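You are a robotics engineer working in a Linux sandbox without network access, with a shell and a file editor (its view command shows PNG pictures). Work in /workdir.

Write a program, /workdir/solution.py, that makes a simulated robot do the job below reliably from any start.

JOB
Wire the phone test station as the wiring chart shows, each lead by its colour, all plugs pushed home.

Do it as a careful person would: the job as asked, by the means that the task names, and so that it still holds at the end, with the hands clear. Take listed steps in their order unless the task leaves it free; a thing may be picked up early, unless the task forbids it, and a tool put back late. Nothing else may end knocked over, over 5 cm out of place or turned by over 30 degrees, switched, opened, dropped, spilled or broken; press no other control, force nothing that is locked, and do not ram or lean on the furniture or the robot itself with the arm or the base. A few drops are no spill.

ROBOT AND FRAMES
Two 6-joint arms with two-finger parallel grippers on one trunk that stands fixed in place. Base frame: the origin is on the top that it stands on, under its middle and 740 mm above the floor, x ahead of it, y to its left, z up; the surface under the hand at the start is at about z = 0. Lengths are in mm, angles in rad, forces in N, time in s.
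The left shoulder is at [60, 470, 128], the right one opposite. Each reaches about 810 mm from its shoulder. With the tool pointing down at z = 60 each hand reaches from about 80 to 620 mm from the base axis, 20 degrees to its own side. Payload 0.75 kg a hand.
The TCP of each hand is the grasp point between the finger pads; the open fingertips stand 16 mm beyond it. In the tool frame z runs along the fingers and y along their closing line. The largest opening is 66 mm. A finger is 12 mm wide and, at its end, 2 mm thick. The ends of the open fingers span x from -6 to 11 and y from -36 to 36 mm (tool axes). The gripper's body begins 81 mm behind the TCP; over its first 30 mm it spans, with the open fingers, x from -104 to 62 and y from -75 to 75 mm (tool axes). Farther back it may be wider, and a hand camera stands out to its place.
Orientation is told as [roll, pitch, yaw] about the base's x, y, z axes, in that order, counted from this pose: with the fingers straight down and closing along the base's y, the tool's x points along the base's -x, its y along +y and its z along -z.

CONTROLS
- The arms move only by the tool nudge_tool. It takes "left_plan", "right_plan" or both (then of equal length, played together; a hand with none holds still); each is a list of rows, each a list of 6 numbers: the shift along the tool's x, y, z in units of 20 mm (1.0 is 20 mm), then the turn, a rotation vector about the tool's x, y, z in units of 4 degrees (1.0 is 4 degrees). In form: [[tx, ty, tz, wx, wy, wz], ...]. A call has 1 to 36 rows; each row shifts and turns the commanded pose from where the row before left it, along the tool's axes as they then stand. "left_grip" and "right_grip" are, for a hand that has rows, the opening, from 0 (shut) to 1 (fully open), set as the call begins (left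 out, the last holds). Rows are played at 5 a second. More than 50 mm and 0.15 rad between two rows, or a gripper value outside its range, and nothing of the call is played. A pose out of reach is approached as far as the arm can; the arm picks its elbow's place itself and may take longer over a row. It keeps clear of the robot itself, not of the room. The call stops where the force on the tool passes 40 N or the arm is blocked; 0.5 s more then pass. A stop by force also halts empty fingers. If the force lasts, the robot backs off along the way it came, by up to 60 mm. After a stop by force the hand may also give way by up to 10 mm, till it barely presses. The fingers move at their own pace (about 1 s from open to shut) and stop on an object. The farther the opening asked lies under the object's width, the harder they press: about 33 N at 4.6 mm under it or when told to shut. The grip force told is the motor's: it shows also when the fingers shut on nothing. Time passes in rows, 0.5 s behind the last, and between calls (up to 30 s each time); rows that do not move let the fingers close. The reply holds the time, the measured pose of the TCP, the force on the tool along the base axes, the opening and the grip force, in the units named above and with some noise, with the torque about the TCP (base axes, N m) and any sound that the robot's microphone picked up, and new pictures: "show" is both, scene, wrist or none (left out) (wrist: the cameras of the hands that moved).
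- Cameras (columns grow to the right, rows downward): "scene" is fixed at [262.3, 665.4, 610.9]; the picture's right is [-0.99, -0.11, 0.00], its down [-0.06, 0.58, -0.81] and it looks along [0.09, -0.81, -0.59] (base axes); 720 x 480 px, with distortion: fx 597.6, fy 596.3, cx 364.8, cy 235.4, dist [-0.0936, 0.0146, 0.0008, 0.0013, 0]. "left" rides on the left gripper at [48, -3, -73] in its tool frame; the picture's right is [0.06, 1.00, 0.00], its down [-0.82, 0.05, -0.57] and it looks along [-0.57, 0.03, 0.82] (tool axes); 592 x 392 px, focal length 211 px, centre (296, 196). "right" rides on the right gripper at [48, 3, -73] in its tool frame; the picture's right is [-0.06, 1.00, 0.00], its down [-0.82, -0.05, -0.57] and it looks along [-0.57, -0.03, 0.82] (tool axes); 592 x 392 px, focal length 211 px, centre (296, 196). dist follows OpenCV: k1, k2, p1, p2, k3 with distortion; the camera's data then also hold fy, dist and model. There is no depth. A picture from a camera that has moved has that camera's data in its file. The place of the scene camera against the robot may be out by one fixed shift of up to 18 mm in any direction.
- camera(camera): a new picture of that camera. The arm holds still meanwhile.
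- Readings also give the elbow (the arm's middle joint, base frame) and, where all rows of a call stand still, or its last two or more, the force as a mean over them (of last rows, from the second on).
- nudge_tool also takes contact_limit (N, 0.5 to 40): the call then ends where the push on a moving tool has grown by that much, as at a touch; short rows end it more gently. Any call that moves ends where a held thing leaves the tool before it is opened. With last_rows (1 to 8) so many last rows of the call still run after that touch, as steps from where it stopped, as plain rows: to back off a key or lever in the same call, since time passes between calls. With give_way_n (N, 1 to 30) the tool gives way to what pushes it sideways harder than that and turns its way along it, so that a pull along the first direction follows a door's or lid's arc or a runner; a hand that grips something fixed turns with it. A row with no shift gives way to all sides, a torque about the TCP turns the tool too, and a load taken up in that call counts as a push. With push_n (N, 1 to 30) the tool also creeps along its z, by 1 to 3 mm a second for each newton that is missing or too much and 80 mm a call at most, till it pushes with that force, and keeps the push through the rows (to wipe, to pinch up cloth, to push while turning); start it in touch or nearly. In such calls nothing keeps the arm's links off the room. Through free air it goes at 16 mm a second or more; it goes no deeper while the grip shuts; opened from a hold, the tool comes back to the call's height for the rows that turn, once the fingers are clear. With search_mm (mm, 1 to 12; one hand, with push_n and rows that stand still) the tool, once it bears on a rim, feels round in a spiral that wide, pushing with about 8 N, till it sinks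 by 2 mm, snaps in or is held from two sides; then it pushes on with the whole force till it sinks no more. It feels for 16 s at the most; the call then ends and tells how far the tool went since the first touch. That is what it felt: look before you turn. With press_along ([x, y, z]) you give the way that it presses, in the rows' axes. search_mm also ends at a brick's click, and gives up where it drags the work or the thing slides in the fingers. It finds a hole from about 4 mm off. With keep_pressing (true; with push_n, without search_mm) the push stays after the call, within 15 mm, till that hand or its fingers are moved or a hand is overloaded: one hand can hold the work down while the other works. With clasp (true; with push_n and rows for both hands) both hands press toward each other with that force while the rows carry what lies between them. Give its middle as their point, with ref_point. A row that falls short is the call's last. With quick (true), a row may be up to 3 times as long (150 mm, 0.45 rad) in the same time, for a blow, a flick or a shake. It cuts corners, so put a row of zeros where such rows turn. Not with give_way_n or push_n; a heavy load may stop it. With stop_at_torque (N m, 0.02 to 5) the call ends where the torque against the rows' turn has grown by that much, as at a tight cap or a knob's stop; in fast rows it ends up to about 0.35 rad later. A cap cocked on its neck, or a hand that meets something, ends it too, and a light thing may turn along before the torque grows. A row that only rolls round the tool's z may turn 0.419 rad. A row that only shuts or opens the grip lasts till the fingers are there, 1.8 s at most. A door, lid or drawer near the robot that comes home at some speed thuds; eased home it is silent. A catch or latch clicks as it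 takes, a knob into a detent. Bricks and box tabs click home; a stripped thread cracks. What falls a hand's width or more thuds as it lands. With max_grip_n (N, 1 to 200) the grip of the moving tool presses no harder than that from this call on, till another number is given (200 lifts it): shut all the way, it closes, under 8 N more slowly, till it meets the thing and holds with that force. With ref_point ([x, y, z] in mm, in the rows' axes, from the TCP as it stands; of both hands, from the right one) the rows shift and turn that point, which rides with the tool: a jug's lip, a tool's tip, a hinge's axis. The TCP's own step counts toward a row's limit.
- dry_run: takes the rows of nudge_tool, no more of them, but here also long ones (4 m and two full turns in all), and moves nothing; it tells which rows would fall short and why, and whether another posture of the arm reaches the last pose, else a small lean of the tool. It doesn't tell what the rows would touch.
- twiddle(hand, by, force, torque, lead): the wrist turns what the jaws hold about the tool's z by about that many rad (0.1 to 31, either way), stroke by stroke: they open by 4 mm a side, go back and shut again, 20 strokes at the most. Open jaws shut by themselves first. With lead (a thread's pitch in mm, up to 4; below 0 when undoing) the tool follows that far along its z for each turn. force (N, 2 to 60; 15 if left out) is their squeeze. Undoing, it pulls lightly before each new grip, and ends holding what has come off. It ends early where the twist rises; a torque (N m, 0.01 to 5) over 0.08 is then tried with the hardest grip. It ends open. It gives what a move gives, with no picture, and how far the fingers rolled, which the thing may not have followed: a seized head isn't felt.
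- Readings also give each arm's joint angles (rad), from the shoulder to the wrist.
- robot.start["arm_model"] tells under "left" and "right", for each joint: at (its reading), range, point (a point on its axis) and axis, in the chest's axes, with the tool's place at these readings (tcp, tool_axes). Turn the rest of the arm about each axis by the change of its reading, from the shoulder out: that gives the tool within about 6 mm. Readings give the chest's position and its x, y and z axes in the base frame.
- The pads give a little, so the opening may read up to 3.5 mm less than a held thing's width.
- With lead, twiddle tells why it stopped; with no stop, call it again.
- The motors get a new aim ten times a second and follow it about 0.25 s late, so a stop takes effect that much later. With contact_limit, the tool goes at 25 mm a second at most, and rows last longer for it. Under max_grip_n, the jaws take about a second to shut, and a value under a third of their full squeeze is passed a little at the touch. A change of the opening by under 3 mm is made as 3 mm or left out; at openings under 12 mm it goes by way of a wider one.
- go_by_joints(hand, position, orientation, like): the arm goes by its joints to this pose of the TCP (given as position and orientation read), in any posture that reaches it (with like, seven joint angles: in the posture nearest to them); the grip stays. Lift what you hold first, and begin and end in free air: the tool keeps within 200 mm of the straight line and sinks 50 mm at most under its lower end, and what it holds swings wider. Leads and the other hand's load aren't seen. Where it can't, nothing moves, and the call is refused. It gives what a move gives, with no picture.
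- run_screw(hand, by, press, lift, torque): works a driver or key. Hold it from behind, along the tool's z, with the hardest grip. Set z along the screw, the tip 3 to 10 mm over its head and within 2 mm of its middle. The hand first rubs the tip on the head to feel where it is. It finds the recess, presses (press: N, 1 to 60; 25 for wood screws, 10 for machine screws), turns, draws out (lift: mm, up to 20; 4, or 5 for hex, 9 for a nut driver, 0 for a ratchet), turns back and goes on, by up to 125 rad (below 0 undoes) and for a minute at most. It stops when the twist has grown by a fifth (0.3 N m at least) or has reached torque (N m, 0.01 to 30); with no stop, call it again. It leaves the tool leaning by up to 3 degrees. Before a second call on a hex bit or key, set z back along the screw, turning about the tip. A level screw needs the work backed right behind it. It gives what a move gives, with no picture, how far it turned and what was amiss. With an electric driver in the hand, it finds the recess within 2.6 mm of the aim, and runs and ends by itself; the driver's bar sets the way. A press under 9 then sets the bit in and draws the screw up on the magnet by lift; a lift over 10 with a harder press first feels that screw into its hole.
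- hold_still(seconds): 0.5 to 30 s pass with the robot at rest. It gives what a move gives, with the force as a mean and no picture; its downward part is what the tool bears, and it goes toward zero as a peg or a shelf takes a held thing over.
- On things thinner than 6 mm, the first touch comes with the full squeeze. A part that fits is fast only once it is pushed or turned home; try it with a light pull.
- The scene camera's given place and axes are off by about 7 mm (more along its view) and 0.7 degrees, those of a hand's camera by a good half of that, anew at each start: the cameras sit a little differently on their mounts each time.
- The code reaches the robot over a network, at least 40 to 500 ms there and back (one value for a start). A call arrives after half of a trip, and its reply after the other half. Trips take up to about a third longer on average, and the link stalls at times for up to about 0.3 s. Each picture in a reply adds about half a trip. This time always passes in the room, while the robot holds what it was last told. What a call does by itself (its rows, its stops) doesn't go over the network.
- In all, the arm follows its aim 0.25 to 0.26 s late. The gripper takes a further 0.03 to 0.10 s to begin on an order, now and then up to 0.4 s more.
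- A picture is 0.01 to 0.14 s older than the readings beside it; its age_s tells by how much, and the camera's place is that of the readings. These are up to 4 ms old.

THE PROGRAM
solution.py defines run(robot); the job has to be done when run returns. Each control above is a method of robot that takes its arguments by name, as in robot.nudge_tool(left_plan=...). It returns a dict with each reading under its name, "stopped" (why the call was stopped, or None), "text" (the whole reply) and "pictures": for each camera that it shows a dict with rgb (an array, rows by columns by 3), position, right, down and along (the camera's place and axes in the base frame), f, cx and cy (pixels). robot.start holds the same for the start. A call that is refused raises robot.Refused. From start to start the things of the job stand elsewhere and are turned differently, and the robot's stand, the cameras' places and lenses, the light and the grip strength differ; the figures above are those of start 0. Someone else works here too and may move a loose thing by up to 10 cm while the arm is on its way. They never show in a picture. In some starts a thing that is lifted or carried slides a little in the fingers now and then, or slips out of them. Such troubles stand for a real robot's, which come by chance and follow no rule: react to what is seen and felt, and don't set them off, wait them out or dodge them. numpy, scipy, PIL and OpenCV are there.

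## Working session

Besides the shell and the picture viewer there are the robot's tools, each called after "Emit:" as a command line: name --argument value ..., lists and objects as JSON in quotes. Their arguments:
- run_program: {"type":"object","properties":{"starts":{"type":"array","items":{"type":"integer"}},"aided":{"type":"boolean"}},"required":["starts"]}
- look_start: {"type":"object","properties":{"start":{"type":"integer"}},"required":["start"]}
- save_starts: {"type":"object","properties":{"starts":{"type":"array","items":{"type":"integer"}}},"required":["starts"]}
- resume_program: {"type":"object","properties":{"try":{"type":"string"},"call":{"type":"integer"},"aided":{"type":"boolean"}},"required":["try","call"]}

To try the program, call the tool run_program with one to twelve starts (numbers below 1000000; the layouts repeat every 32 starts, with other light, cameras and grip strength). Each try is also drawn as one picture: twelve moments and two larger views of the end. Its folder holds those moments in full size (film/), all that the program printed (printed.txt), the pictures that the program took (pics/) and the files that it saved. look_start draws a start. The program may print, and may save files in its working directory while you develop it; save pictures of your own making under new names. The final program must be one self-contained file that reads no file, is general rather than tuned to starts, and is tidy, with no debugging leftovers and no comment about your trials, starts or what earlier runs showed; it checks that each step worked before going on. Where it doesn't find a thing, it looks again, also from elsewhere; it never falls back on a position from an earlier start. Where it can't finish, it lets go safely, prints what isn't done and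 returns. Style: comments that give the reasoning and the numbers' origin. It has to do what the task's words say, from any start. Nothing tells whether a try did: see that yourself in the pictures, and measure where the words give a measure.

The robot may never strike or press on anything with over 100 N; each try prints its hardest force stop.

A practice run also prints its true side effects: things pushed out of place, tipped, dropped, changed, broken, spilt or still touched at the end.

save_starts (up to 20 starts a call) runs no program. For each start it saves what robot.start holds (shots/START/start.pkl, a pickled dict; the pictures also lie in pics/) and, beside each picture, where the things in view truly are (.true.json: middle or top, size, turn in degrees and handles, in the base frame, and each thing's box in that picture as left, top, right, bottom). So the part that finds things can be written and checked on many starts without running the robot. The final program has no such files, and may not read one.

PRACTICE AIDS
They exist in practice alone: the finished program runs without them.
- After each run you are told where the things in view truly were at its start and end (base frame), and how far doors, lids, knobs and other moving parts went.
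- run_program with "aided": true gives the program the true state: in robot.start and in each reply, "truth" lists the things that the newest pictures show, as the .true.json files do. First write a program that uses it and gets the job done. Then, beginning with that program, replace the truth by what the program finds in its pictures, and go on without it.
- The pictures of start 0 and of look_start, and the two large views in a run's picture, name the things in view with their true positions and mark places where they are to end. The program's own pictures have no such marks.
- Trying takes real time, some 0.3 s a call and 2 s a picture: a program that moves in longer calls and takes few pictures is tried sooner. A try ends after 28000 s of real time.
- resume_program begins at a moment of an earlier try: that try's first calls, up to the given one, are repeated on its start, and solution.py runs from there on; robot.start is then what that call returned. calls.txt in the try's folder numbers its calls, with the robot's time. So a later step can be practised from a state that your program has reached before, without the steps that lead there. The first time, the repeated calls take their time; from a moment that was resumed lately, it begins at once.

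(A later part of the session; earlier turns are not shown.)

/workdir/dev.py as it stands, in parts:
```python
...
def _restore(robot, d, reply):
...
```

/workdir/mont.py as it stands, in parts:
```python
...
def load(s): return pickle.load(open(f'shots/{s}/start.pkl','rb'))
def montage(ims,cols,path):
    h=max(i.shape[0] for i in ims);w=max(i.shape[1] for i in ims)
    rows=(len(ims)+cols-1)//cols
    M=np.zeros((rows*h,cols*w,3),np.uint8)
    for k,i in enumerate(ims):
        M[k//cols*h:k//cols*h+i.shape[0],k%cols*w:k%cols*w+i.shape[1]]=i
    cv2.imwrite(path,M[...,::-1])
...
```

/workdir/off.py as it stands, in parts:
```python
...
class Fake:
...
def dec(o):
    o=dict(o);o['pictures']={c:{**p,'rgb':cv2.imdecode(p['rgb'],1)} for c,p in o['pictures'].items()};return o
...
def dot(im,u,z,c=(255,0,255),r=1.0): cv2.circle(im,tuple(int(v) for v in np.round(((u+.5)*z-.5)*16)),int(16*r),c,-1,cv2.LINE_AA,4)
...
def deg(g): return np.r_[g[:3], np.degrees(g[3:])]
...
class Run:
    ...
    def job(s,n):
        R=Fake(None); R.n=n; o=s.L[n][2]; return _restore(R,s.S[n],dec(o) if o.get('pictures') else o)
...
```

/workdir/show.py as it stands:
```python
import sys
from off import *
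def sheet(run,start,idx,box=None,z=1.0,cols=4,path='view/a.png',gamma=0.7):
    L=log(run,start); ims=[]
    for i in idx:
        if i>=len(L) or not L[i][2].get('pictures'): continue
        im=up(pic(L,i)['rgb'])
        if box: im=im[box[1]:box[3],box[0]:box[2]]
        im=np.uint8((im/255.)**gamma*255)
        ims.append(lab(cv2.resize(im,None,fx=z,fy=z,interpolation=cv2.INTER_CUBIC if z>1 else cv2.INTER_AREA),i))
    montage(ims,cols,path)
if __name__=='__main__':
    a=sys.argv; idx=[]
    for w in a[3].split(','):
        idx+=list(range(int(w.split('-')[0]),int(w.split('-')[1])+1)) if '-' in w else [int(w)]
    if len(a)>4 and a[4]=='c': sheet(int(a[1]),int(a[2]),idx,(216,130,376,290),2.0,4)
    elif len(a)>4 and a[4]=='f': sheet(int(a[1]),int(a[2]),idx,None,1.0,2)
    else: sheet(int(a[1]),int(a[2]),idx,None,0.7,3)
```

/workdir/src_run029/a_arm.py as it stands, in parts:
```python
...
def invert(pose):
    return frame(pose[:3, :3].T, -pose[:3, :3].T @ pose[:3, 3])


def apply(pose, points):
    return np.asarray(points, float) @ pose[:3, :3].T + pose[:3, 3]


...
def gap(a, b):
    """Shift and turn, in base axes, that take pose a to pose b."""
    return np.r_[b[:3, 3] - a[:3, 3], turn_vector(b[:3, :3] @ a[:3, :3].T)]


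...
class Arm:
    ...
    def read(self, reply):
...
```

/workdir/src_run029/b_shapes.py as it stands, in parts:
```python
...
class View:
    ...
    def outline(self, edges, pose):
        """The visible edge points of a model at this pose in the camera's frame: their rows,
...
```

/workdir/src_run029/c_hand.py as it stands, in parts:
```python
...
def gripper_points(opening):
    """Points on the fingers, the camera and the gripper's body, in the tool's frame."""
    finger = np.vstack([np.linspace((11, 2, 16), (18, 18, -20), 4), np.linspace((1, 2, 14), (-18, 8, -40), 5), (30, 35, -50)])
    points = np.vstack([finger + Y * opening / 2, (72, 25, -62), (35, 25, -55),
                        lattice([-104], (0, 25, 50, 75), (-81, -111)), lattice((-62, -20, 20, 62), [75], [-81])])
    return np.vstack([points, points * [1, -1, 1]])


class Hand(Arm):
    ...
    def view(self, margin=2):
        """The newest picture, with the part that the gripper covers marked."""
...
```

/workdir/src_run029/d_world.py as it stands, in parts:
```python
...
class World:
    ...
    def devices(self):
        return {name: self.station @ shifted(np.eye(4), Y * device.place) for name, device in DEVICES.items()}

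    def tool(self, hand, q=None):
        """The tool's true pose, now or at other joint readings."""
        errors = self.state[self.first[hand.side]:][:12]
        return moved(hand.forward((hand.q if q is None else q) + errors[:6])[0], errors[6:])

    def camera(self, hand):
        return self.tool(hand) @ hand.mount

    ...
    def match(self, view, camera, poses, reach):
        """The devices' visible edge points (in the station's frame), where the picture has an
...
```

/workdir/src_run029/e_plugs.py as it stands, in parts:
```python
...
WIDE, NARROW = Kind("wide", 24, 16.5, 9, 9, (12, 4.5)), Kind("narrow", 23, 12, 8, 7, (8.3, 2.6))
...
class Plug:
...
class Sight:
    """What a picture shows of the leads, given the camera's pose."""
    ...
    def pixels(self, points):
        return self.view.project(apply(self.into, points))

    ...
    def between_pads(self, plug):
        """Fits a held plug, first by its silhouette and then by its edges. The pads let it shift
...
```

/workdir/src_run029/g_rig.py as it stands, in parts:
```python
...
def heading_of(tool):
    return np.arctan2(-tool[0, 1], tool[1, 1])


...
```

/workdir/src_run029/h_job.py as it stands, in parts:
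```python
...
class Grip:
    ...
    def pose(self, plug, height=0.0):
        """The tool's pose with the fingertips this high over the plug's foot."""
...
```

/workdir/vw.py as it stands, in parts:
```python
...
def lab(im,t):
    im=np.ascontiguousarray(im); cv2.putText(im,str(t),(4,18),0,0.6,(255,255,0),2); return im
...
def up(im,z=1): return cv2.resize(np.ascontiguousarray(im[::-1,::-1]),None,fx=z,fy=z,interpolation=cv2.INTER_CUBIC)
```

View /workdir/view/a.png

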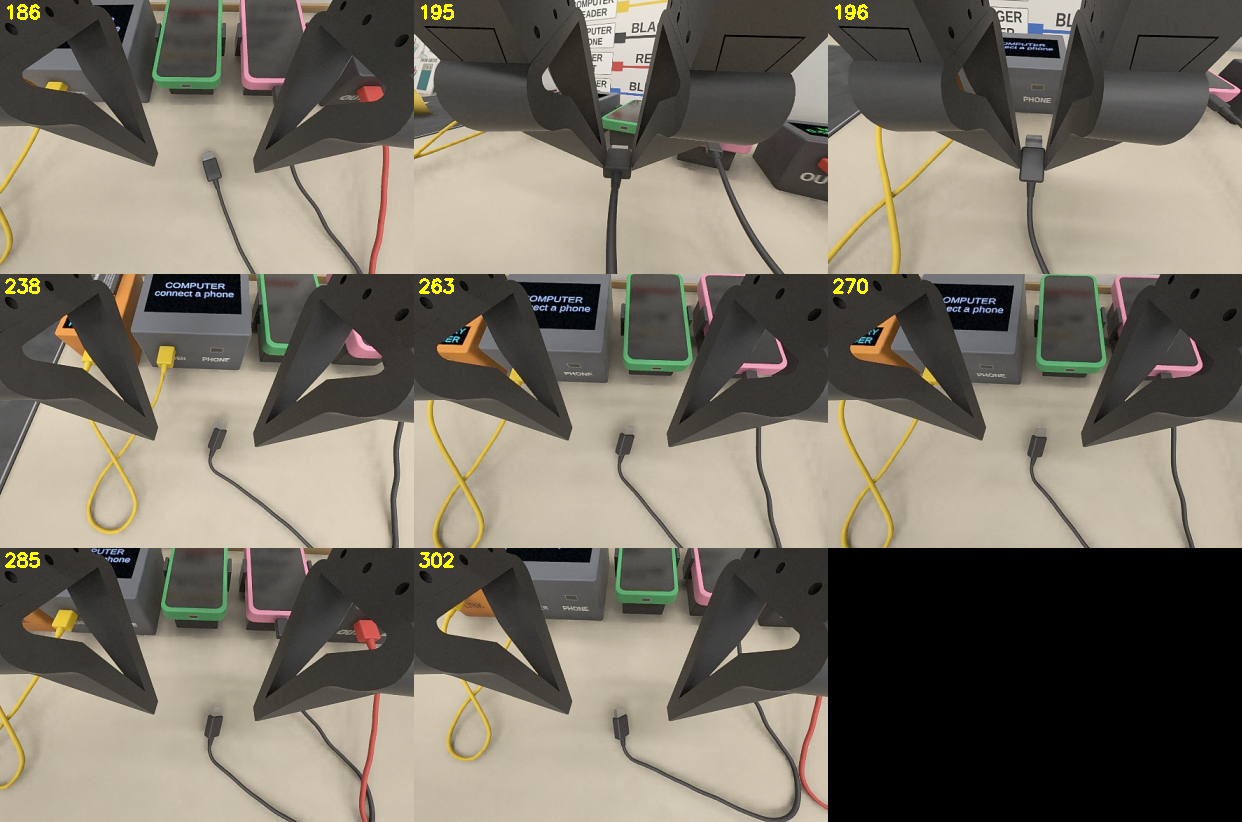

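```bash
cd /workdir; cat > hb.py <<'EOF'
import sys,re,glob
from off import *
# all size-up pictures of one colour: cases.pk
cases=[]
for run in map(int,sys.argv[1:]):
  for d in sorted(glob.glob(f'runs/{run:03d}_start*')):
    s=int(d.split('start')[1]); T=open(d+'/notes.txt').read().split('\n'); R=None; col=None; first=False
    for i,l in enumerate(T):
        m=re.match(r'\d+ (yellow|black|red|blue)',l)
        if m: col=m.group(1); first=True
        if l.startswith('   held'):
            n=int(l.split()[1]); R=R or Run(run,s)
            res=next((x for x in T[i+1:] if x.startswith(('   press','SETBACK','   held'))),'')
            J0=R.job(n-1); J=R.job(n); H=J.busy
            if J0.held is None: continue
            o=R.L[n][2]
            cases.append(dict(run=run,s=s,n=n,col=col,first=first,ok='snap' in res,note=l,prior=J0.held.pose,kind=J0.held.kind.name,state=R.S[n],reply=o)); first=False
pickle.dump(cases,open('held_cases.pk','wb'))
for col in ('black','yellow','red','blue'):
  for kind in ('wide','narrow'):
    C=[c for c in cases if c['col']==col and c['kind']==kind and c['first']]
    G=np.array([[float(x) for x in re.findall(r'-?\d+\.\d*',c['note'].split('[')[1])] for c in C])
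    print(col,kind,len(C),'ok',sum(c['ok'] for c in C),'pitch',np.percentile(G[:,4],[0,10,50,90,100]).round(),'x',np.percentile(G[:,0],[0,10,50,90,100]).round(1),'z',np.percentile(G[:,2],[0,10,50,90,100]).round(1))
EOF
python3 hb.py 27 28 29; cat > hv.py <<'EOF'
import sys
from off import *
cases=pickle.load(open('held_cases.pk','rb'))
def setup(c):
    R=Fake(None); R.n=c['n']; J=_restore(R,c['state'],dec(c['reply'])); H=J.busy
    S=Sight(H.view(1),J.world.camera(H),J.world.devices()); T=J.world.tool(H)
    return J,H,S,Plug(c['col'],WIDE if c['kind']=='wide' else NARROW,T@c['prior'])
def cropim(S,prior,plugs,z=5,hw=(22,34)):
    u=np.int32(S.pixels(apply(prior.pose,(-10,0,0)))); im=cv2.resize(np.uint8(np.clip(S.view.rgb,0,1.2)**.55*225),None,fx=z,fy=z,interpolation=cv2.INTER_CUBIC)
    for p,c in zip(plugs,((255,0,255),(0,255,0))):
        for v in p.outline(S.view,S.into@p.pose)[1]: dot(im,v,z,c)
        for v in S.pixels(apply(p.pose,p.kind.nose_corners[4:])): dot(im,v,z,c,2)
    return up(im[(u[1]-hw[1])*z:(u[1]+hw[1])*z,(u[0]-hw[0])*z:(u[0]+hw[0])*z])
if __name__=='__main__':
    ims=[]
    for c in cases:
        if c['col']=='black' and c['kind']=='wide' and c['first']:
            J,H,S,P=setup(c); F=S.between_pads(P); g=deg(gap(np.eye(4),invert(P.pose)@F.pose))
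            if c['ok'] and len(ims)%3: continue
            ims.append(lab(cropim(S,P,[F]),f"{c['s']}:{c['n']}{'+' if c['ok'] else '-'} {g[0]:.1f} {g[2]:.1f} {g[4]:.0f}"))
    montage(ims[:21],7,'view/a.png')
EOF
python3 hv.py
```

```text
black wide 31 ok 21 pitch [-24.  -2.  -0.   0.   4.] x [-1.3 -0.3  0.3  0.9  1.8] z [-0.4 -0.1  0.1  0.4  2.3]
black narrow 30 ok 29 pitch [-8. -3. -1.  1.  3.] x [-0.5 -0.1  0.4  0.9  1.6] z [-0.3 -0.1  0.2  0.5  0.9]
yellow wide 28 ok 25 pitch [-4. -1. -0.  3.  8.] x [-1.1 -0.3  0.2  0.8  1.3] z [-0.7 -0.2  0.1  0.3  0.7]
yellow narrow 27 ok 24 pitch [-11.  -5.  -0.   0.   4.] x [-0.4  0.1  0.6  1.5  2.3] z [-0.4  0.   0.3  0.9  1.5]
red wide 31 ok 30 pitch [-3. -2.  0.  3.  4.] x [-0.4 -0.2  0.4  0.9  1.6] z [-0.3 -0.2  0.1  0.5  0.8]
red narrow 31 ok 23 pitch [-21.  -1.   1.   8.  18.] x [-0.8 -0.2  0.3  1.9  5. ] z [-1.4 -0.4  0.   0.8  2.2]
blue wide 29 ok 25 pitch [-17.  -1.   2.   5.   8.] x [-8.8 -0.3  0.5  1.5  2.3] z [-2.3 -0.3  0.   0.5  0.5]
blue narrow 28 ok 27 pitch [-5. -4. -0.  2.  5.] x [-0.4 -0.1  0.7  1.5  1.9] z [-0.3 -0.1  0.3  0.7  1.1]Traceback (most recent call last):
  File "/workdir/hv.py", line 18, in <module>
    J,H,S,P=setup(c); F=S.between_pads(P); g=deg(gap(np.eye(4),invert(P.pose)@F.pose))
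            ~~~~~^^^
  File "/workdir/hv.py", line 5, in setup
    R=Fake(None); R.n=c['n']; J=_restore(R,c['state'],dec(c['reply'])); H=J.busy
                                ^^^^^^^^
NameError: name '_restore' is not defined
```

View /workdir/view/a.png

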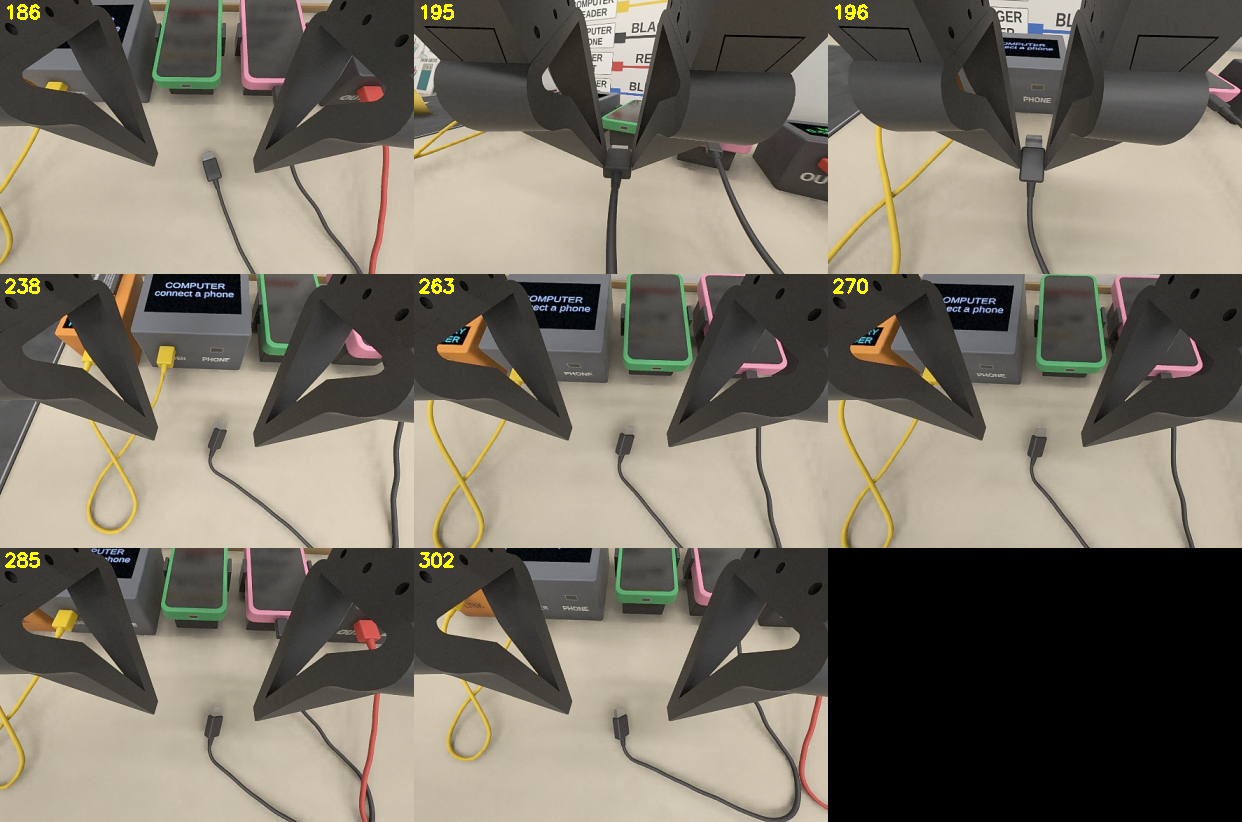

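```bash
cd /workdir; sed -i 's/^from off import \*/from off import *\nfrom off import _restore/' hv.py; sed -i "s/if c\['ok'\] and len(ims)%3: continue/if c['ok'] and c['n']%3: continue/" hv.py; python3 hv.py
```

```text
(no output)
```

View /workdir/view/a.png

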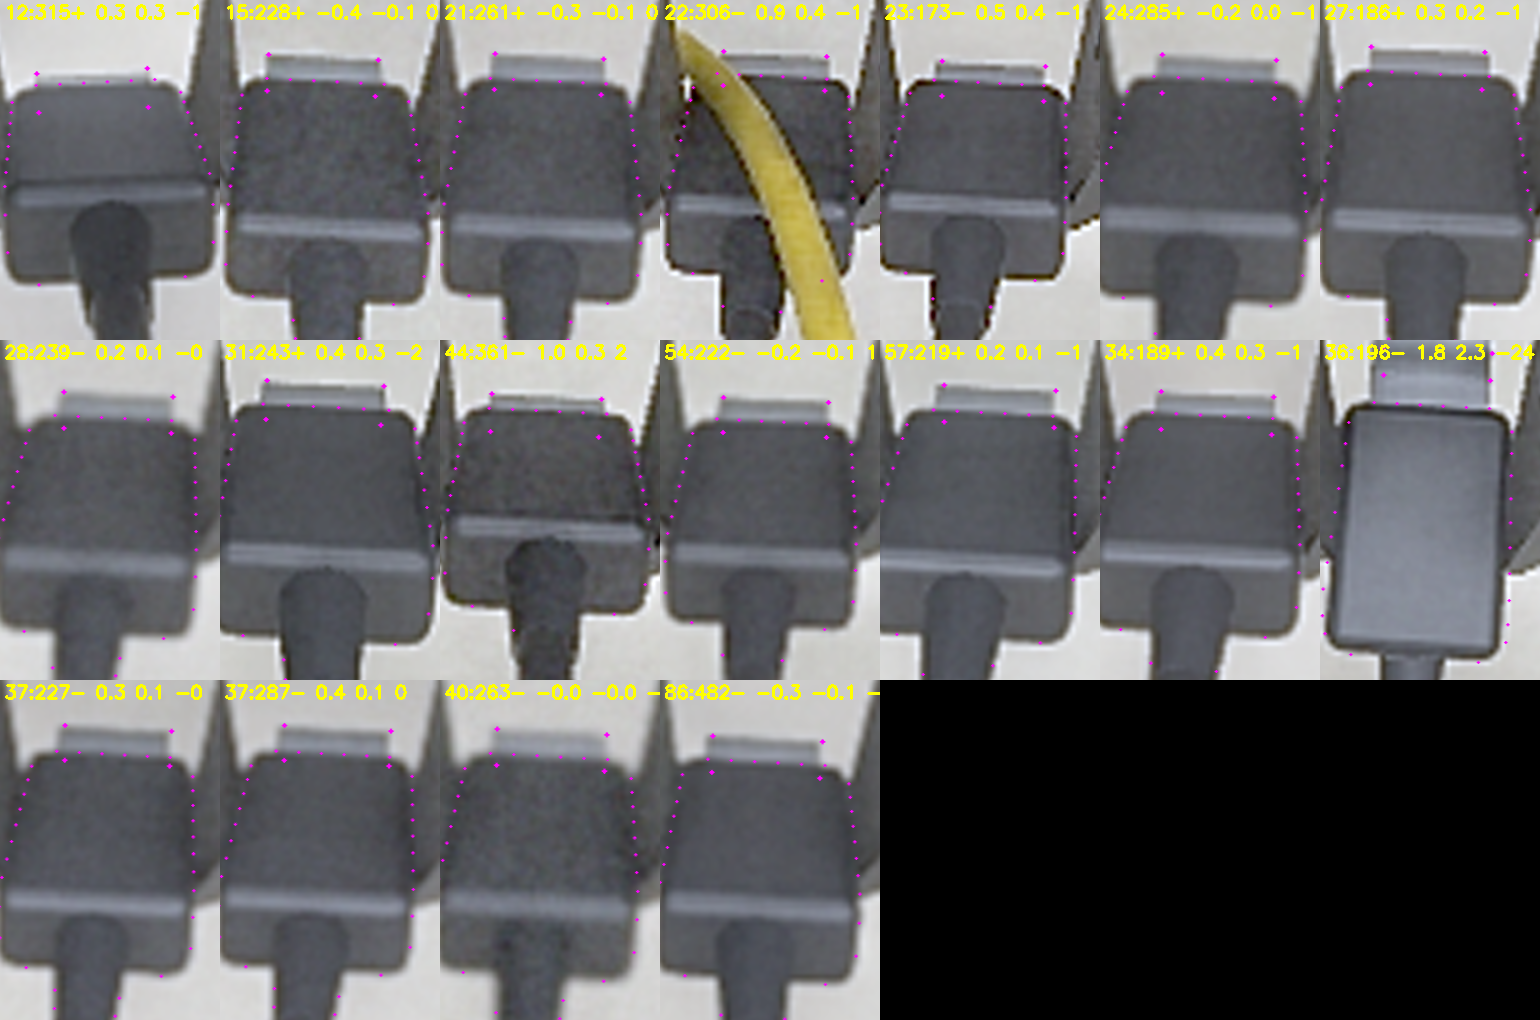

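```bash
cd /workdir; sed -n '/^218 black/,/^358 yel/p' runs/029_start37/notes.txt | grep -E "socket|load|peck|wiggle|press|held" | cut -c1-90 | head -44; for r in 028_start23 028_start28 028_start44 028_start54 029_start40 029_start86; do echo $r; grep -A40 "black computer PHONE" runs/$r/notes.txt | grep -E "socket|load|wiggle|press" | cut -c1-60 | head -5 | tr '\n' ' '; echo; done
```

```text
   held 227 1.0 [ 0.3  0.   0.1  0.  -0.5 -0. ]
   socket 228 0.88 (35, 40) [-0.6 -0.2]
   socket 229 0.81 (48, 58) [-0.2  0.1]
   peck (0, 0)
      load 232 [1.9 1.  1.2] [-8.8  3.4  1.4] None
      wiggle [ 2.  -0.   0.4] [-6.6  0.5 -1.2] None
   press 237  [ 1.4  0.6 -0.7] [-0.3  0.4 -0.2]
   held 239 1.0 [-0.1  0.  -0.   0.   0.  -0.1]
   socket 240 0.86 (29, 34) [-0.  -0.1]
   socket 241 0.84 (48, 54) [-0.1  0. ]
   peck (0, 0)
      load 243 [1.7 1.9 0.4] [-9.1  2.8  1.7] None
      wiggle [1.9 0.9 0.3] [-7.7  2.4  1.6] None
   press 247  [ 2.6  0.7 -0.8] [ 0.4 -0.4  0.7]
   held 249 1.0 [-0.6  0.  -0.5  0.   3.9  0.1]
   socket 250 0.88 (37, 45) [ 0.1 -0.2]
   socket 251 0.84 (43, 59) None
   peck (0, 1.1)
      load 255 [ 1.2  2.  -0.2] [-9.4  3.   1. ] None
      wiggle [ 1.5  0.2 -0.6] [-7.7 -0.1 -1.4] None
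   press 257  [ 1.5  0.3 -0.6] [-0.4  0.1 -0.4]
   held 259 1.0 [-0.   0.   0.  -0.1 -0.3  0.1]
   socket 260 0.87 (37, 44) [-0.2 -0.1]
   socket 261 0.84 (42, 54) None
   peck (0, -1.1)
      load 263 [ 1.6  1.7 -0.4] [-9.5  3.5  2.3] None
      wiggle [ 3.8 -0.2  1. ] [-5.1  0.  -0.4] None
   press 265  [ 3.7 -0.1  0.9] [0.1 0.5 3.5]
   held 267 1.0 [-0.8  0.  -0.6 -0.   4.6  0.2]
   socket 268 0.84 (39, 52) [ 0. -0.]
   socket 269 0.81 (50, 59) [-0.2  0.1]
   peck [ 1.  -0.9]
      load 271 [ 1.1  1.2 -0.4] [-10.4   2.4   0.6] None
      wiggle [ 3.  -0.7  1. ] [-4.7  0.7 -0.1] None
   press 273  [ 2.7 -0.4  0.9] [ 1.2  0.1 -0.2]
   held 287 1.0 [ 0.4  0.1  0.1 -0.   0.1 -0. ]
   socket 288 0.87 (34, 39) [-0.3 -0.2]
   socket 289 0.77 (49, 61) None
   peck (0, 0)
      load 291 [2.2 0.6 1.3] [-6.9  0.7 -0.4] None
      wiggle [ 2.8  0.6 -0.3] [-4.9  0.8 -1. ] None
   press 294  [ 5.  -0.2 -0.8] [-0.4  0.8 -2.8]
   held 296 1.0 [-0.6  0.  -0.5  0.   3.8  0. ]
   socket 297 0.87 (34, 43) [-0.4 -0.2]
028_start23
   socket 174 0.71 (37, 60) [0.2 0. ]    socket 175 0.66 (54, 69) None       load 179 [1.1 1.5 0.5] [-6.5  1.3 -2.4] None       wiggle [3.7 0.1 0.7] [-6.6 -0.2  1. ] None    press 182  [3.9 0.1 1.1] [ 0.1  0.1 -2.8] 
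028_start28
   socket 176 0.84 (49, 53) [-0.1 -0. ]    socket 177 0.79 (61, 65) [-0.1  0. ]       load 182 [0.6 0.3 0.9] [-9.7  1.7 -0.2] None       wiggle [ 1.  -1.   0.8] [-6.9  1.5  0.9] None    press 186  [ 0.8 -1.2  0.8] [ 0.1 -0.4  0.3] 
028_start44
   socket 250 0.79 (34, 37) [-0.   0.2]    socket 251 0.75 (54, 58) [-0.2  0.2]       load 254 [2.4 0.4 0.1] [-5.4  0.5 -1.3] None       wiggle [3.5 0.2 0. ] [-6.7  1.  -0.3] None    socket 362 0.75 (44, 61) [-0.3  0.2] 
028_start54
   socket 223 0.87 (33, 43) [-0.2 -0.7]    socket 224 0.6 (48, 69) None       load 227 [1.5 0.9 0.1] [-9.8  2.6  1. ] None       wiggle [ 1.4 -0.5  0.3] [-6.7  0.6 -0.6] None    press 235  [ 1.4 -0.8  0.2] [-0.2 -0.1 -0.3] 
029_start40
   socket 264 0.83 (33, 40) [-0.1 -0.4]    socket 265 0.78 (43, 54) [-0.3 -0.1]       load 269 [1.7 2.1 0.3] [-11.7   3.3   2.1] None       wiggle [ 3.7  0.5 -0.6] [-5.4  0.1 -0.5] None    press 271  [ 3.8  0.4 -0.7] [-0.9  0.3 -0.7] 
029_start86
   socket 483 0.9 (31, 41) [-1.4  0.6]    socket 484 0.73 (42, 61) [ 0.1 -0.2]       load 486 [ 3.3 -0.  -0.5] [-4.   0.7 -3.2] None       wiggle [ 3.7 -0.1 -0.5] [-5.1  1.3  1.2] None    press 494  [ 8.5 -0.4 -0.5] [-2.7  1.8  3.8] 
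```

```bash
cd /workdir; cat > pk.py <<'EOF'
import sys,re,glob,collections,numpy as np
np.set_printoptions(suppress=True,precision=1,linewidth=200)
num=lambda t:[float(x) for x in re.findall(r'-?\d+\.\d*',t)]
rows=[]
for run in map(int,sys.argv[1:]):
  for d in sorted(glob.glob(f'runs/{run:03d}_start*')):
    s=int(d.split('start')[1]); cur=None
    for l in open(d+'/notes.txt'):
        m=re.match(r"\d+ (yellow|black|red|blue) (.*?) \[.*\('(\w+)', (.*?)\)",l)
        if m: key=(m.group(2),m.group(3)); k=0
        if l.startswith('   peck'): cur=dict(run=run,s=s,key=key,k=k,tries=0); k+=1
        if cur is None: continue
        if l.startswith('      nose'): cur['nose']=num(l); cur['tries']+=1
        if l.startswith('      load'): cur['load']=num(l)[:6]; cur['n']=int(l.split()[1])
        if l.startswith('      wiggle'): cur['wig']=num(l)[:6]
        if l.startswith('   press'): cur['ok']='snap' in l; cur['end']=num(l)[:3]; rows.append(cur); cur=None
if __name__=='__main__':
  for key in sorted({r['key'] for r in rows}):
    R=[r for r in rows if r['key']==key and r['k']==0]
    if len(R)<3: continue
    N=np.array([r['nose'] for r in R]); L=np.array([r['load'] for r in R]); E=np.array([r['end'] for r in R if r['ok']])
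    print(key,len(R),sum(r['ok'] for r in R),'nose',N.mean(0)[:3],N.std(0)[:3],'load',L.mean(0),L.std(0)[:3],'end',E.mean(0),E.std(0))
  for r in rows:
    if not r['ok'] and r['k']==0: print(r['s'],r['n'],r['key'][0][-6:],r['key'][1][0],r['nose'][:3],r['load'],r.get('wig',[])[:3],r['end'])
EOF
python3 pk.py 27 28 29
```

```text
('battery reader LINK', 'left') 27 24 nose [-3.3 -0.  -0.1] [0.6 0.4 0.3] load [ 0.7 -0.2 -0.1 -7.   0.9 -0.9] [0.6 0.7 0.4] end [ 6.6  0.1 -0. ] [0.6 0.3 0.4]
('charger POWER', 'right') 28 25 nose [-3.2  0.1 -0.1] [0.8 0.4 0.4] load [ 1.5 -0.4 -0.1 -5.4 -0.5 -1.9] [0.5 0.5 0.7] end [ 9.4 -0.1 -0.3] [0.8 0.2 0.3]
('computer PHONE', 'left') 29 20 nose [-3.3  0.1 -0.1] [0.5 0.4 0.3] load [ 2.3  0.7 -0.2 -6.2  1.1 -1. ] [0.7 0.6 0.7] end [10.2  0.2 -0.6] [0.5 0.3 0.5]
('computer READER', 'left') 28 25 nose [-3.2 -0.1 -0. ] [0.6 0.4 0.4] load [ 2.1  0.5 -0.4 -5.5  0.7 -1.6] [0.6 0.4 0.6] end [ 9.7  0.1 -0.5] [0.4 0.3 0.3]
('green phone', 'left') 11 9 nose [-3.1 -0.2  0. ] [0.6 0.4 0.5] load [ 2.8  0.7 -0.3 -5.8  0.8 -0.5] [0.7 1.  0.6] end [ 8.5  0.1 -0.5] [1.  0.2 0.2]
('green phone', 'right') 17 14 nose [-3.3  0.3 -0. ] [0.8 0.5 0.5] load [ 1.5  0.2 -0.3 -6.9 -1.7  0.5] [0.9 0.8 0.8] end [ 7.  -0.4 -0.3] [0.9 0.3 0.4]
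('meter IN', 'right') 28 27 nose [-3.2  0.  -0.1] [0.6 0.4 0.4] load [ 0.7  0.3 -0.1 -6.9 -1.2 -0.4] [0.5 0.6 0.3] end [ 6.5 -0.1 -0.2] [0.4 0.3 0.3]
('meter OUT', 'right') 31 30 nose [-3.2  0.  -0. ] [0.8 0.3 0.4] load [ 1.9 -0.6 -0.4 -5.6 -0.7 -1.7] [0.8 0.9 0.7] end [ 9.3 -0.2 -0.4] [0.4 0.2 0.5]
('pink phone', 'left') 15 14 nose [-3.2 -0.2 -0.1] [0.6 0.6 0.6] load [ 1.6  0.  -0.2 -6.6  1.7  0.4] [0.7 0.7 0.7] end [ 7.3  0.1 -0.3] [0.4 0.2 0.3]
('pink phone', 'right') 15 15 nose [-3.4  0.2 -0.2] [0.6 0.5 0.4] load [ 1.9 -0.4 -0.6 -6.1 -1.  -0.4] [0.5 0.7 0.4] end [ 7.6 -0.2 -0.7] [0.4 0.3 0.4]
12 446  phone r [-1.8, 0.3, 0.3] [2.0, -0.6, -1.1, -7.3, 0.7, 2.3] [5.5, -2.5, -6.1] [5.9, -2.5, -7.9]
22 214  phone l [-2.9, 0.1, 1.0] [2.4, 0.5, 1.4, -6.9, 2.6, 1.9] [2.4, -0.9, 1.9] [2.4, -2.9, 1.3]
22 311  PHONE l [-3.9, 0.1, -0.6] [1.2, 1.9, -0.3, -8.3, 3.2, 1.6] [3.8, -0.4, 0.3] [3.8, -0.6, 0.4]
23 179  PHONE l [-2.9, 0.7, 0.2] [1.1, 1.5, 0.5, -6.5, 1.3, -2.4] [3.7, 0.1, 0.7] [3.9, 0.1, 1.1]
24 142 er OUT r [-1.7, -0.6, -0.1] [4.5, -5.0, 0.6, -6.1, -3.2, 1.4] [4.9, -2.1, 0.3] [4.9, -1.9, -0.1]
27 218  phone r [-2.9, 1.0, -1.2] [-0.5, 1.7, 0.2, -9.3, -3.2, 1.8] [0.6, 0.3, -1.4] [0.7, 0.3, -1.4]
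28 56  POWER r [-4.6, -0.6, -0.4] [1.9, -2.2, 0.3, -10.6, -0.9, 1.9] [3.3, -0.5, -0.9] [3.5, -0.6, -1.1]
28 182 READER l [-2.6, -0.3, -0.0] [0.6, 0.3, 0.9, -9.7, 1.7, -0.2] [1.0, -1.0, 0.8] [0.8, -1.2, 0.8]
28 243  PHONE l [-3.9, -0.4, 0.4] [2.1, 1.3, -0.7, -8.7, 2.5, -0.2] [4.3, -0.1, -0.5] [5.3, -0.1, -0.5]
44 84  POWER r [-2.9, -0.3, -0.6] [2.3, -0.1, 2.1, -5.4, 0.7, -1.4] [2.2, 0.0, 1.8] [2.5, -0.1, 1.5]
54 227  PHONE l [-2.4, 0.3, -0.7] [1.5, 0.9, 0.1, -9.8, 2.6, 1.0] [1.4, -0.5, 0.3] [1.4, -0.8, 0.2]
62 348 r LINK l [-3.1, -0.2, -0.3] [-1.2, -1.1, -0.2, -13.8, 3.8, 4.9] [] [-1.1, -0.9, -0.2]
32 275 READER l [-3.2, -0.2, -0.1] [2.0, 1.9, -0.7, -8.6, 1.6, -0.4] [4.6, 0.3, -0.2] [5.4, 0.1, -0.5]
32 317 r LINK l [-3.0, 0.4, 0.0] [-0.6, -0.8, 0.1, -9.9, 1.8, 1.1] [] [-0.5, -0.7, 0.1]
34 220  phone r [-2.6, 1.4, 1.3] [0.7, 1.5, 2.2, -7.9, -3.9, 0.4] [2.4, -0.0, 1.0] [2.6, -0.5, 0.7]
35 165 r LINK l [-3.3, -0.7, 0.4] [-0.3, -1.9, -0.2, -12.2, -0.1, 2.9] [-0.3, -1.7, -0.8] [-0.0, -2.0, -0.7]
36 204  PHONE l [-3.3, -0.0, 0.3] [1.2, 0.9, 0.7, -8.4, 3.4, -0.3] [1.6, 1.4, 0.3] [4.8, 2.3, -2.0]
37 232  PHONE l [-3.0, -0.3, 0.3] [1.9, 1.0, 1.2, -8.8, 3.4, 1.4] [2.0, -0.0, 0.4] [1.4, 0.6, -0.7]
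37 291  PHONE l [-3.5, 0.3, -0.0] [2.2, 0.6, 1.3, -6.9, 0.7, -0.4] [2.8, 0.6, -0.3] [5.0, -0.2, -0.8]
39 242 ter IN r [-2.8, -0.3, -0.2] [-0.6, 0.7, -0.3, -8.6, -1.9, 0.1] [] [-0.5, 0.7, -0.2]
40 230  phone l [-3.0, -0.4, 0.5] [0.8, -0.5, 1.6, -8.0, 2.0, 1.5] [1.1, -1.4, 1.0] [0.6, -1.0, -0.4]
40 269  PHONE l [-3.0, 0.3, -0.7] [1.7, 2.1, 0.3, -11.7, 3.3, 2.1] [3.7, 0.5, -0.6] [3.8, 0.4, -0.7]
55 92  POWER r [-2.5, -0.0, 0.7] [1.1, -0.4, 1.5, -6.1, -1.3, -0.2] [1.1, 0.9, 1.2] [1.1, 1.7, 1.3]
55 390 READER l [-3.1, 0.2, 0.7] [2.8, -0.4, 0.8, -6.0, 0.2, 0.6] [3.3, 0.0, 0.8] [9.0, -0.5, 0.8]
56 341  phone l [-2.1, 0.2, -0.5] [3.0, 2.6, -0.3, -7.1, 1.6, 0.9] [3.9, 1.1, 0.8] [3.9, 1.2, 0.8]
86 486  PHONE l [-2.9, -0.5, -0.5] [3.3, -0.0, -0.5, -4.0, 0.7, -3.2] [3.7, -0.1, -0.5] [8.5, -0.4, -0.5]
```

```bash
cd /workdir; python3 - <<'EOF'
import glob,re,collections,numpy as np
D=collections.defaultdict(list)
for f in glob.glob('runs/02[789]_start*/notes.txt'):
    for l in open(f):
        m=re.match(r'inspect \d+ (.*?) (\d\.\d+) (-?\d+\.\d) (-?\d+)',l)
        if m: D[m.group(1)].append([float(m.group(k)) for k in (2,3,4)])
for k,v in D.items():
    v=np.array(v); g=v[v[:,0]>.6]; print(k,len(v),len(g),np.percentile(v[:,0],[10,50]).round(2),np.percentile(g[:,1],[5,25,50,75,95]).round(1) if len(g) else '')
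EOF
grep -n "phone" src/b_shapes.py | head; sed -n '/^DEVICES/,/^$/p' src/b_shapes.py | head -30
```

```text
battery reader LINK 44 44 [0.72 0.76] [0.5 0.6 0.8 1.  1.4]
computer READER 46 46 [0.93 0.95] [0.2 0.3 0.4 0.5 0.7]
computer PHONE 74 45 [0.35 0.65] [0.1 0.2 0.3 0.4 0.7]
green phone 55 55 [0.84 0.92] [0.  0.2 0.3 0.5 0.7]
pink phone 71 56 [0.46 0.78] [-0.6  0.   0.2  0.5  1. ]
meter OUT 56 53 [0.92 0.95] [0.4 0.5 0.6 0.8 1.5]
meter IN 44 44 [0.84 0.9 ] [0.6 0.9 1.  1.  1.1]
charger POWER 45 45 [0.83 0.87] [0.7 0.8 0.9 1.1 1.2]
59:def phone(colour, place):
68:    "green phone": phone(GREEN, 40),
69:    "pink phone": phone(RED, -60),
DEVICES = {
    "reader": Device((119, 69.5, 56), WARM, 275, (9, 34.5, 55.5)),
    "computer": Device((124, 124, 63), DARK, 160, (27.5, 96, 104.5)),
    "green phone": phone(GREEN, 40),
    "pink phone": phone(RED, -60),
    "meter": Device((69.5, 94, 59), DARK, -175, (15, 54, 74.5)),
    "charger": Device((100, 65.5, 59), WHITE, -275),
}
```

```bash
cd /workdir; python3 - <<'EOF'
from off import *
for s,n in ((55,72),(55,253),(55,263),(37,159),(36,568)):
    R=Run(29,s); J0=R.job(n-1); J=R.job(n); name,k,o=R.L[n]
    side='left' if 'left_plan' in k else 'right'; H0=[h for h in J0.hands if h.side==side][0]; H=[h for h in J.hands if h.side==side][0]
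    P=apply(H.pose,gripper_points(66)); d=np.linalg.norm(P-H.points[1],axis=1); i=d.argmin(); d2=np.linalg.norm((P-H.points[1])[:,:2],axis=1); j=d2.argmin()
    print(s,n,side,len(k[side+'_plan']),[o[kk][:70] for kk in o if 'out of reach' in kk])
    print('  from',H0.pose[:3,3],'got',H.pose[:3,3],'hd',round(np.degrees(heading_of(H.pose))),H.q,'room',d[i].round(),P[i].round(),'flat',d2[j].round(),P[j].round())
EOF
sed -n '/^59 blue/,/^77 blue/p;/^189 blue/,/^199 blue/p' runs/029_start55/notes.txt | grep -vE "look|saw|down" | cut -c1-110; python3 show.py 029 55 77,189,190,191,192,246
```

```text
55 72 right 3 ["row 2 (row 2: the arm would meet the robot's body; short by 3.0 mm and"]
  from [ 216.5 -358.4   30.6] got [ 215.2 -358.4   20.5] hd -46 [ 0.93 -0.24  2.64 -0.41  0.82  2.03] room 118.0 [ 157. -408.  103.] flat 114.0 [ 131. -381.   91.]
55 253 right 4 ["row 2 (row 2: the arm would meet the robot's body; short by 4.0 mm and"]
  from [ 210.7 -363.1   31.4] got [ 210.8 -362.9   29.9] hd -45 [ 1.13 -0.21  2.64 -0.58  0.96  2.33] room 108.0 [ 142. -401.  109.] flat 107.0 [ 142. -401.  109.]
55 263 right 4 ["row 3 (row 3: the arm would meet the robot's body; short by 3.0 mm and"]
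  from [ 213.7 -366.9   30.2] got [ 213.3 -367.6   21.3] hd -46 [ 0.92 -0.27  2.67 -0.42  0.82  2.03] room 112.0 [ 155. -417.  104.] flat 106.0 [ 128. -389.   91.]
37 159 right 8 ["row 7 (row 7: the arm would meet the robot's body; short by 14.0 mm an"]
  from [ 400.4 -397.4   89. ] got [ 180.8 -403.5   95.6] hd 4 [ 0.3  -0.26  2.41  0.14  1.5   0.18] room 113.0 [ 151. -433.  184.] flat 98.0 [ 151. -433.  184.]
36 568 left 14 ["row 13 (row 13: the arm would meet the robot's body; short by 12.0 mm "]
  from [266.4  -0.7  91.6] got [169.2 376.7  96.5] hd -1 [ 0.43 -0.25  2.41  0.2   1.49  0.35] room 113.0 [161. 422. 112.] flat 101.0 [159. 451. 199.]
59 blue meter IN [258. -55.] -17 merit 0.77 crossed 0 None PARK [ -inf -268.]
   shift grip right 0.3 [-10.   0.] 1.0 20
   spot [ 214. -360.] -46
   pull 6
   hover 61 0.85 [-0.3 -0.7  0.   1.7 -0.4  0.4] (135, 143)
   close 64 0.96 [-0.2 -0.2  0.5 -1.   0.7 -0.1]
   shut 68 11.3 [ 1.1 -0.9 -0.3] [-1.7 -1.1  6.8]
   free 69 165 0.0
   swing [255. -57. 240.] [ 239. -178.  240.] [ 222. -299.  240.]
SETBACK 72 right hand out of reach, approached as far as the arm can
77 blue charger POWER [ 189. -175.] 62 merit 0.68 crossed 17 ('right', 0.38) 
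189 blue meter IN [ 197. -390.] -77 merit 0.65 crossed 0 None 
   shift grip right 0.45 [-118.  -10.] 122.2 41
   spot [ 195. -249.] 0
   pull 132
   cable 191 [-0.9 -0.4  0.   0.   0.  11.4]
   shut 196 0.2 [ 1.   0.5 -1.2] [-0.1  0.5  2.2]
SETBACK 196 the fingers are 0.2 mm apart on a thing 3.5 mm wide
199 blue meter IN [ 198. -390.] -78 merit 0.61 crossed 0 None 
```

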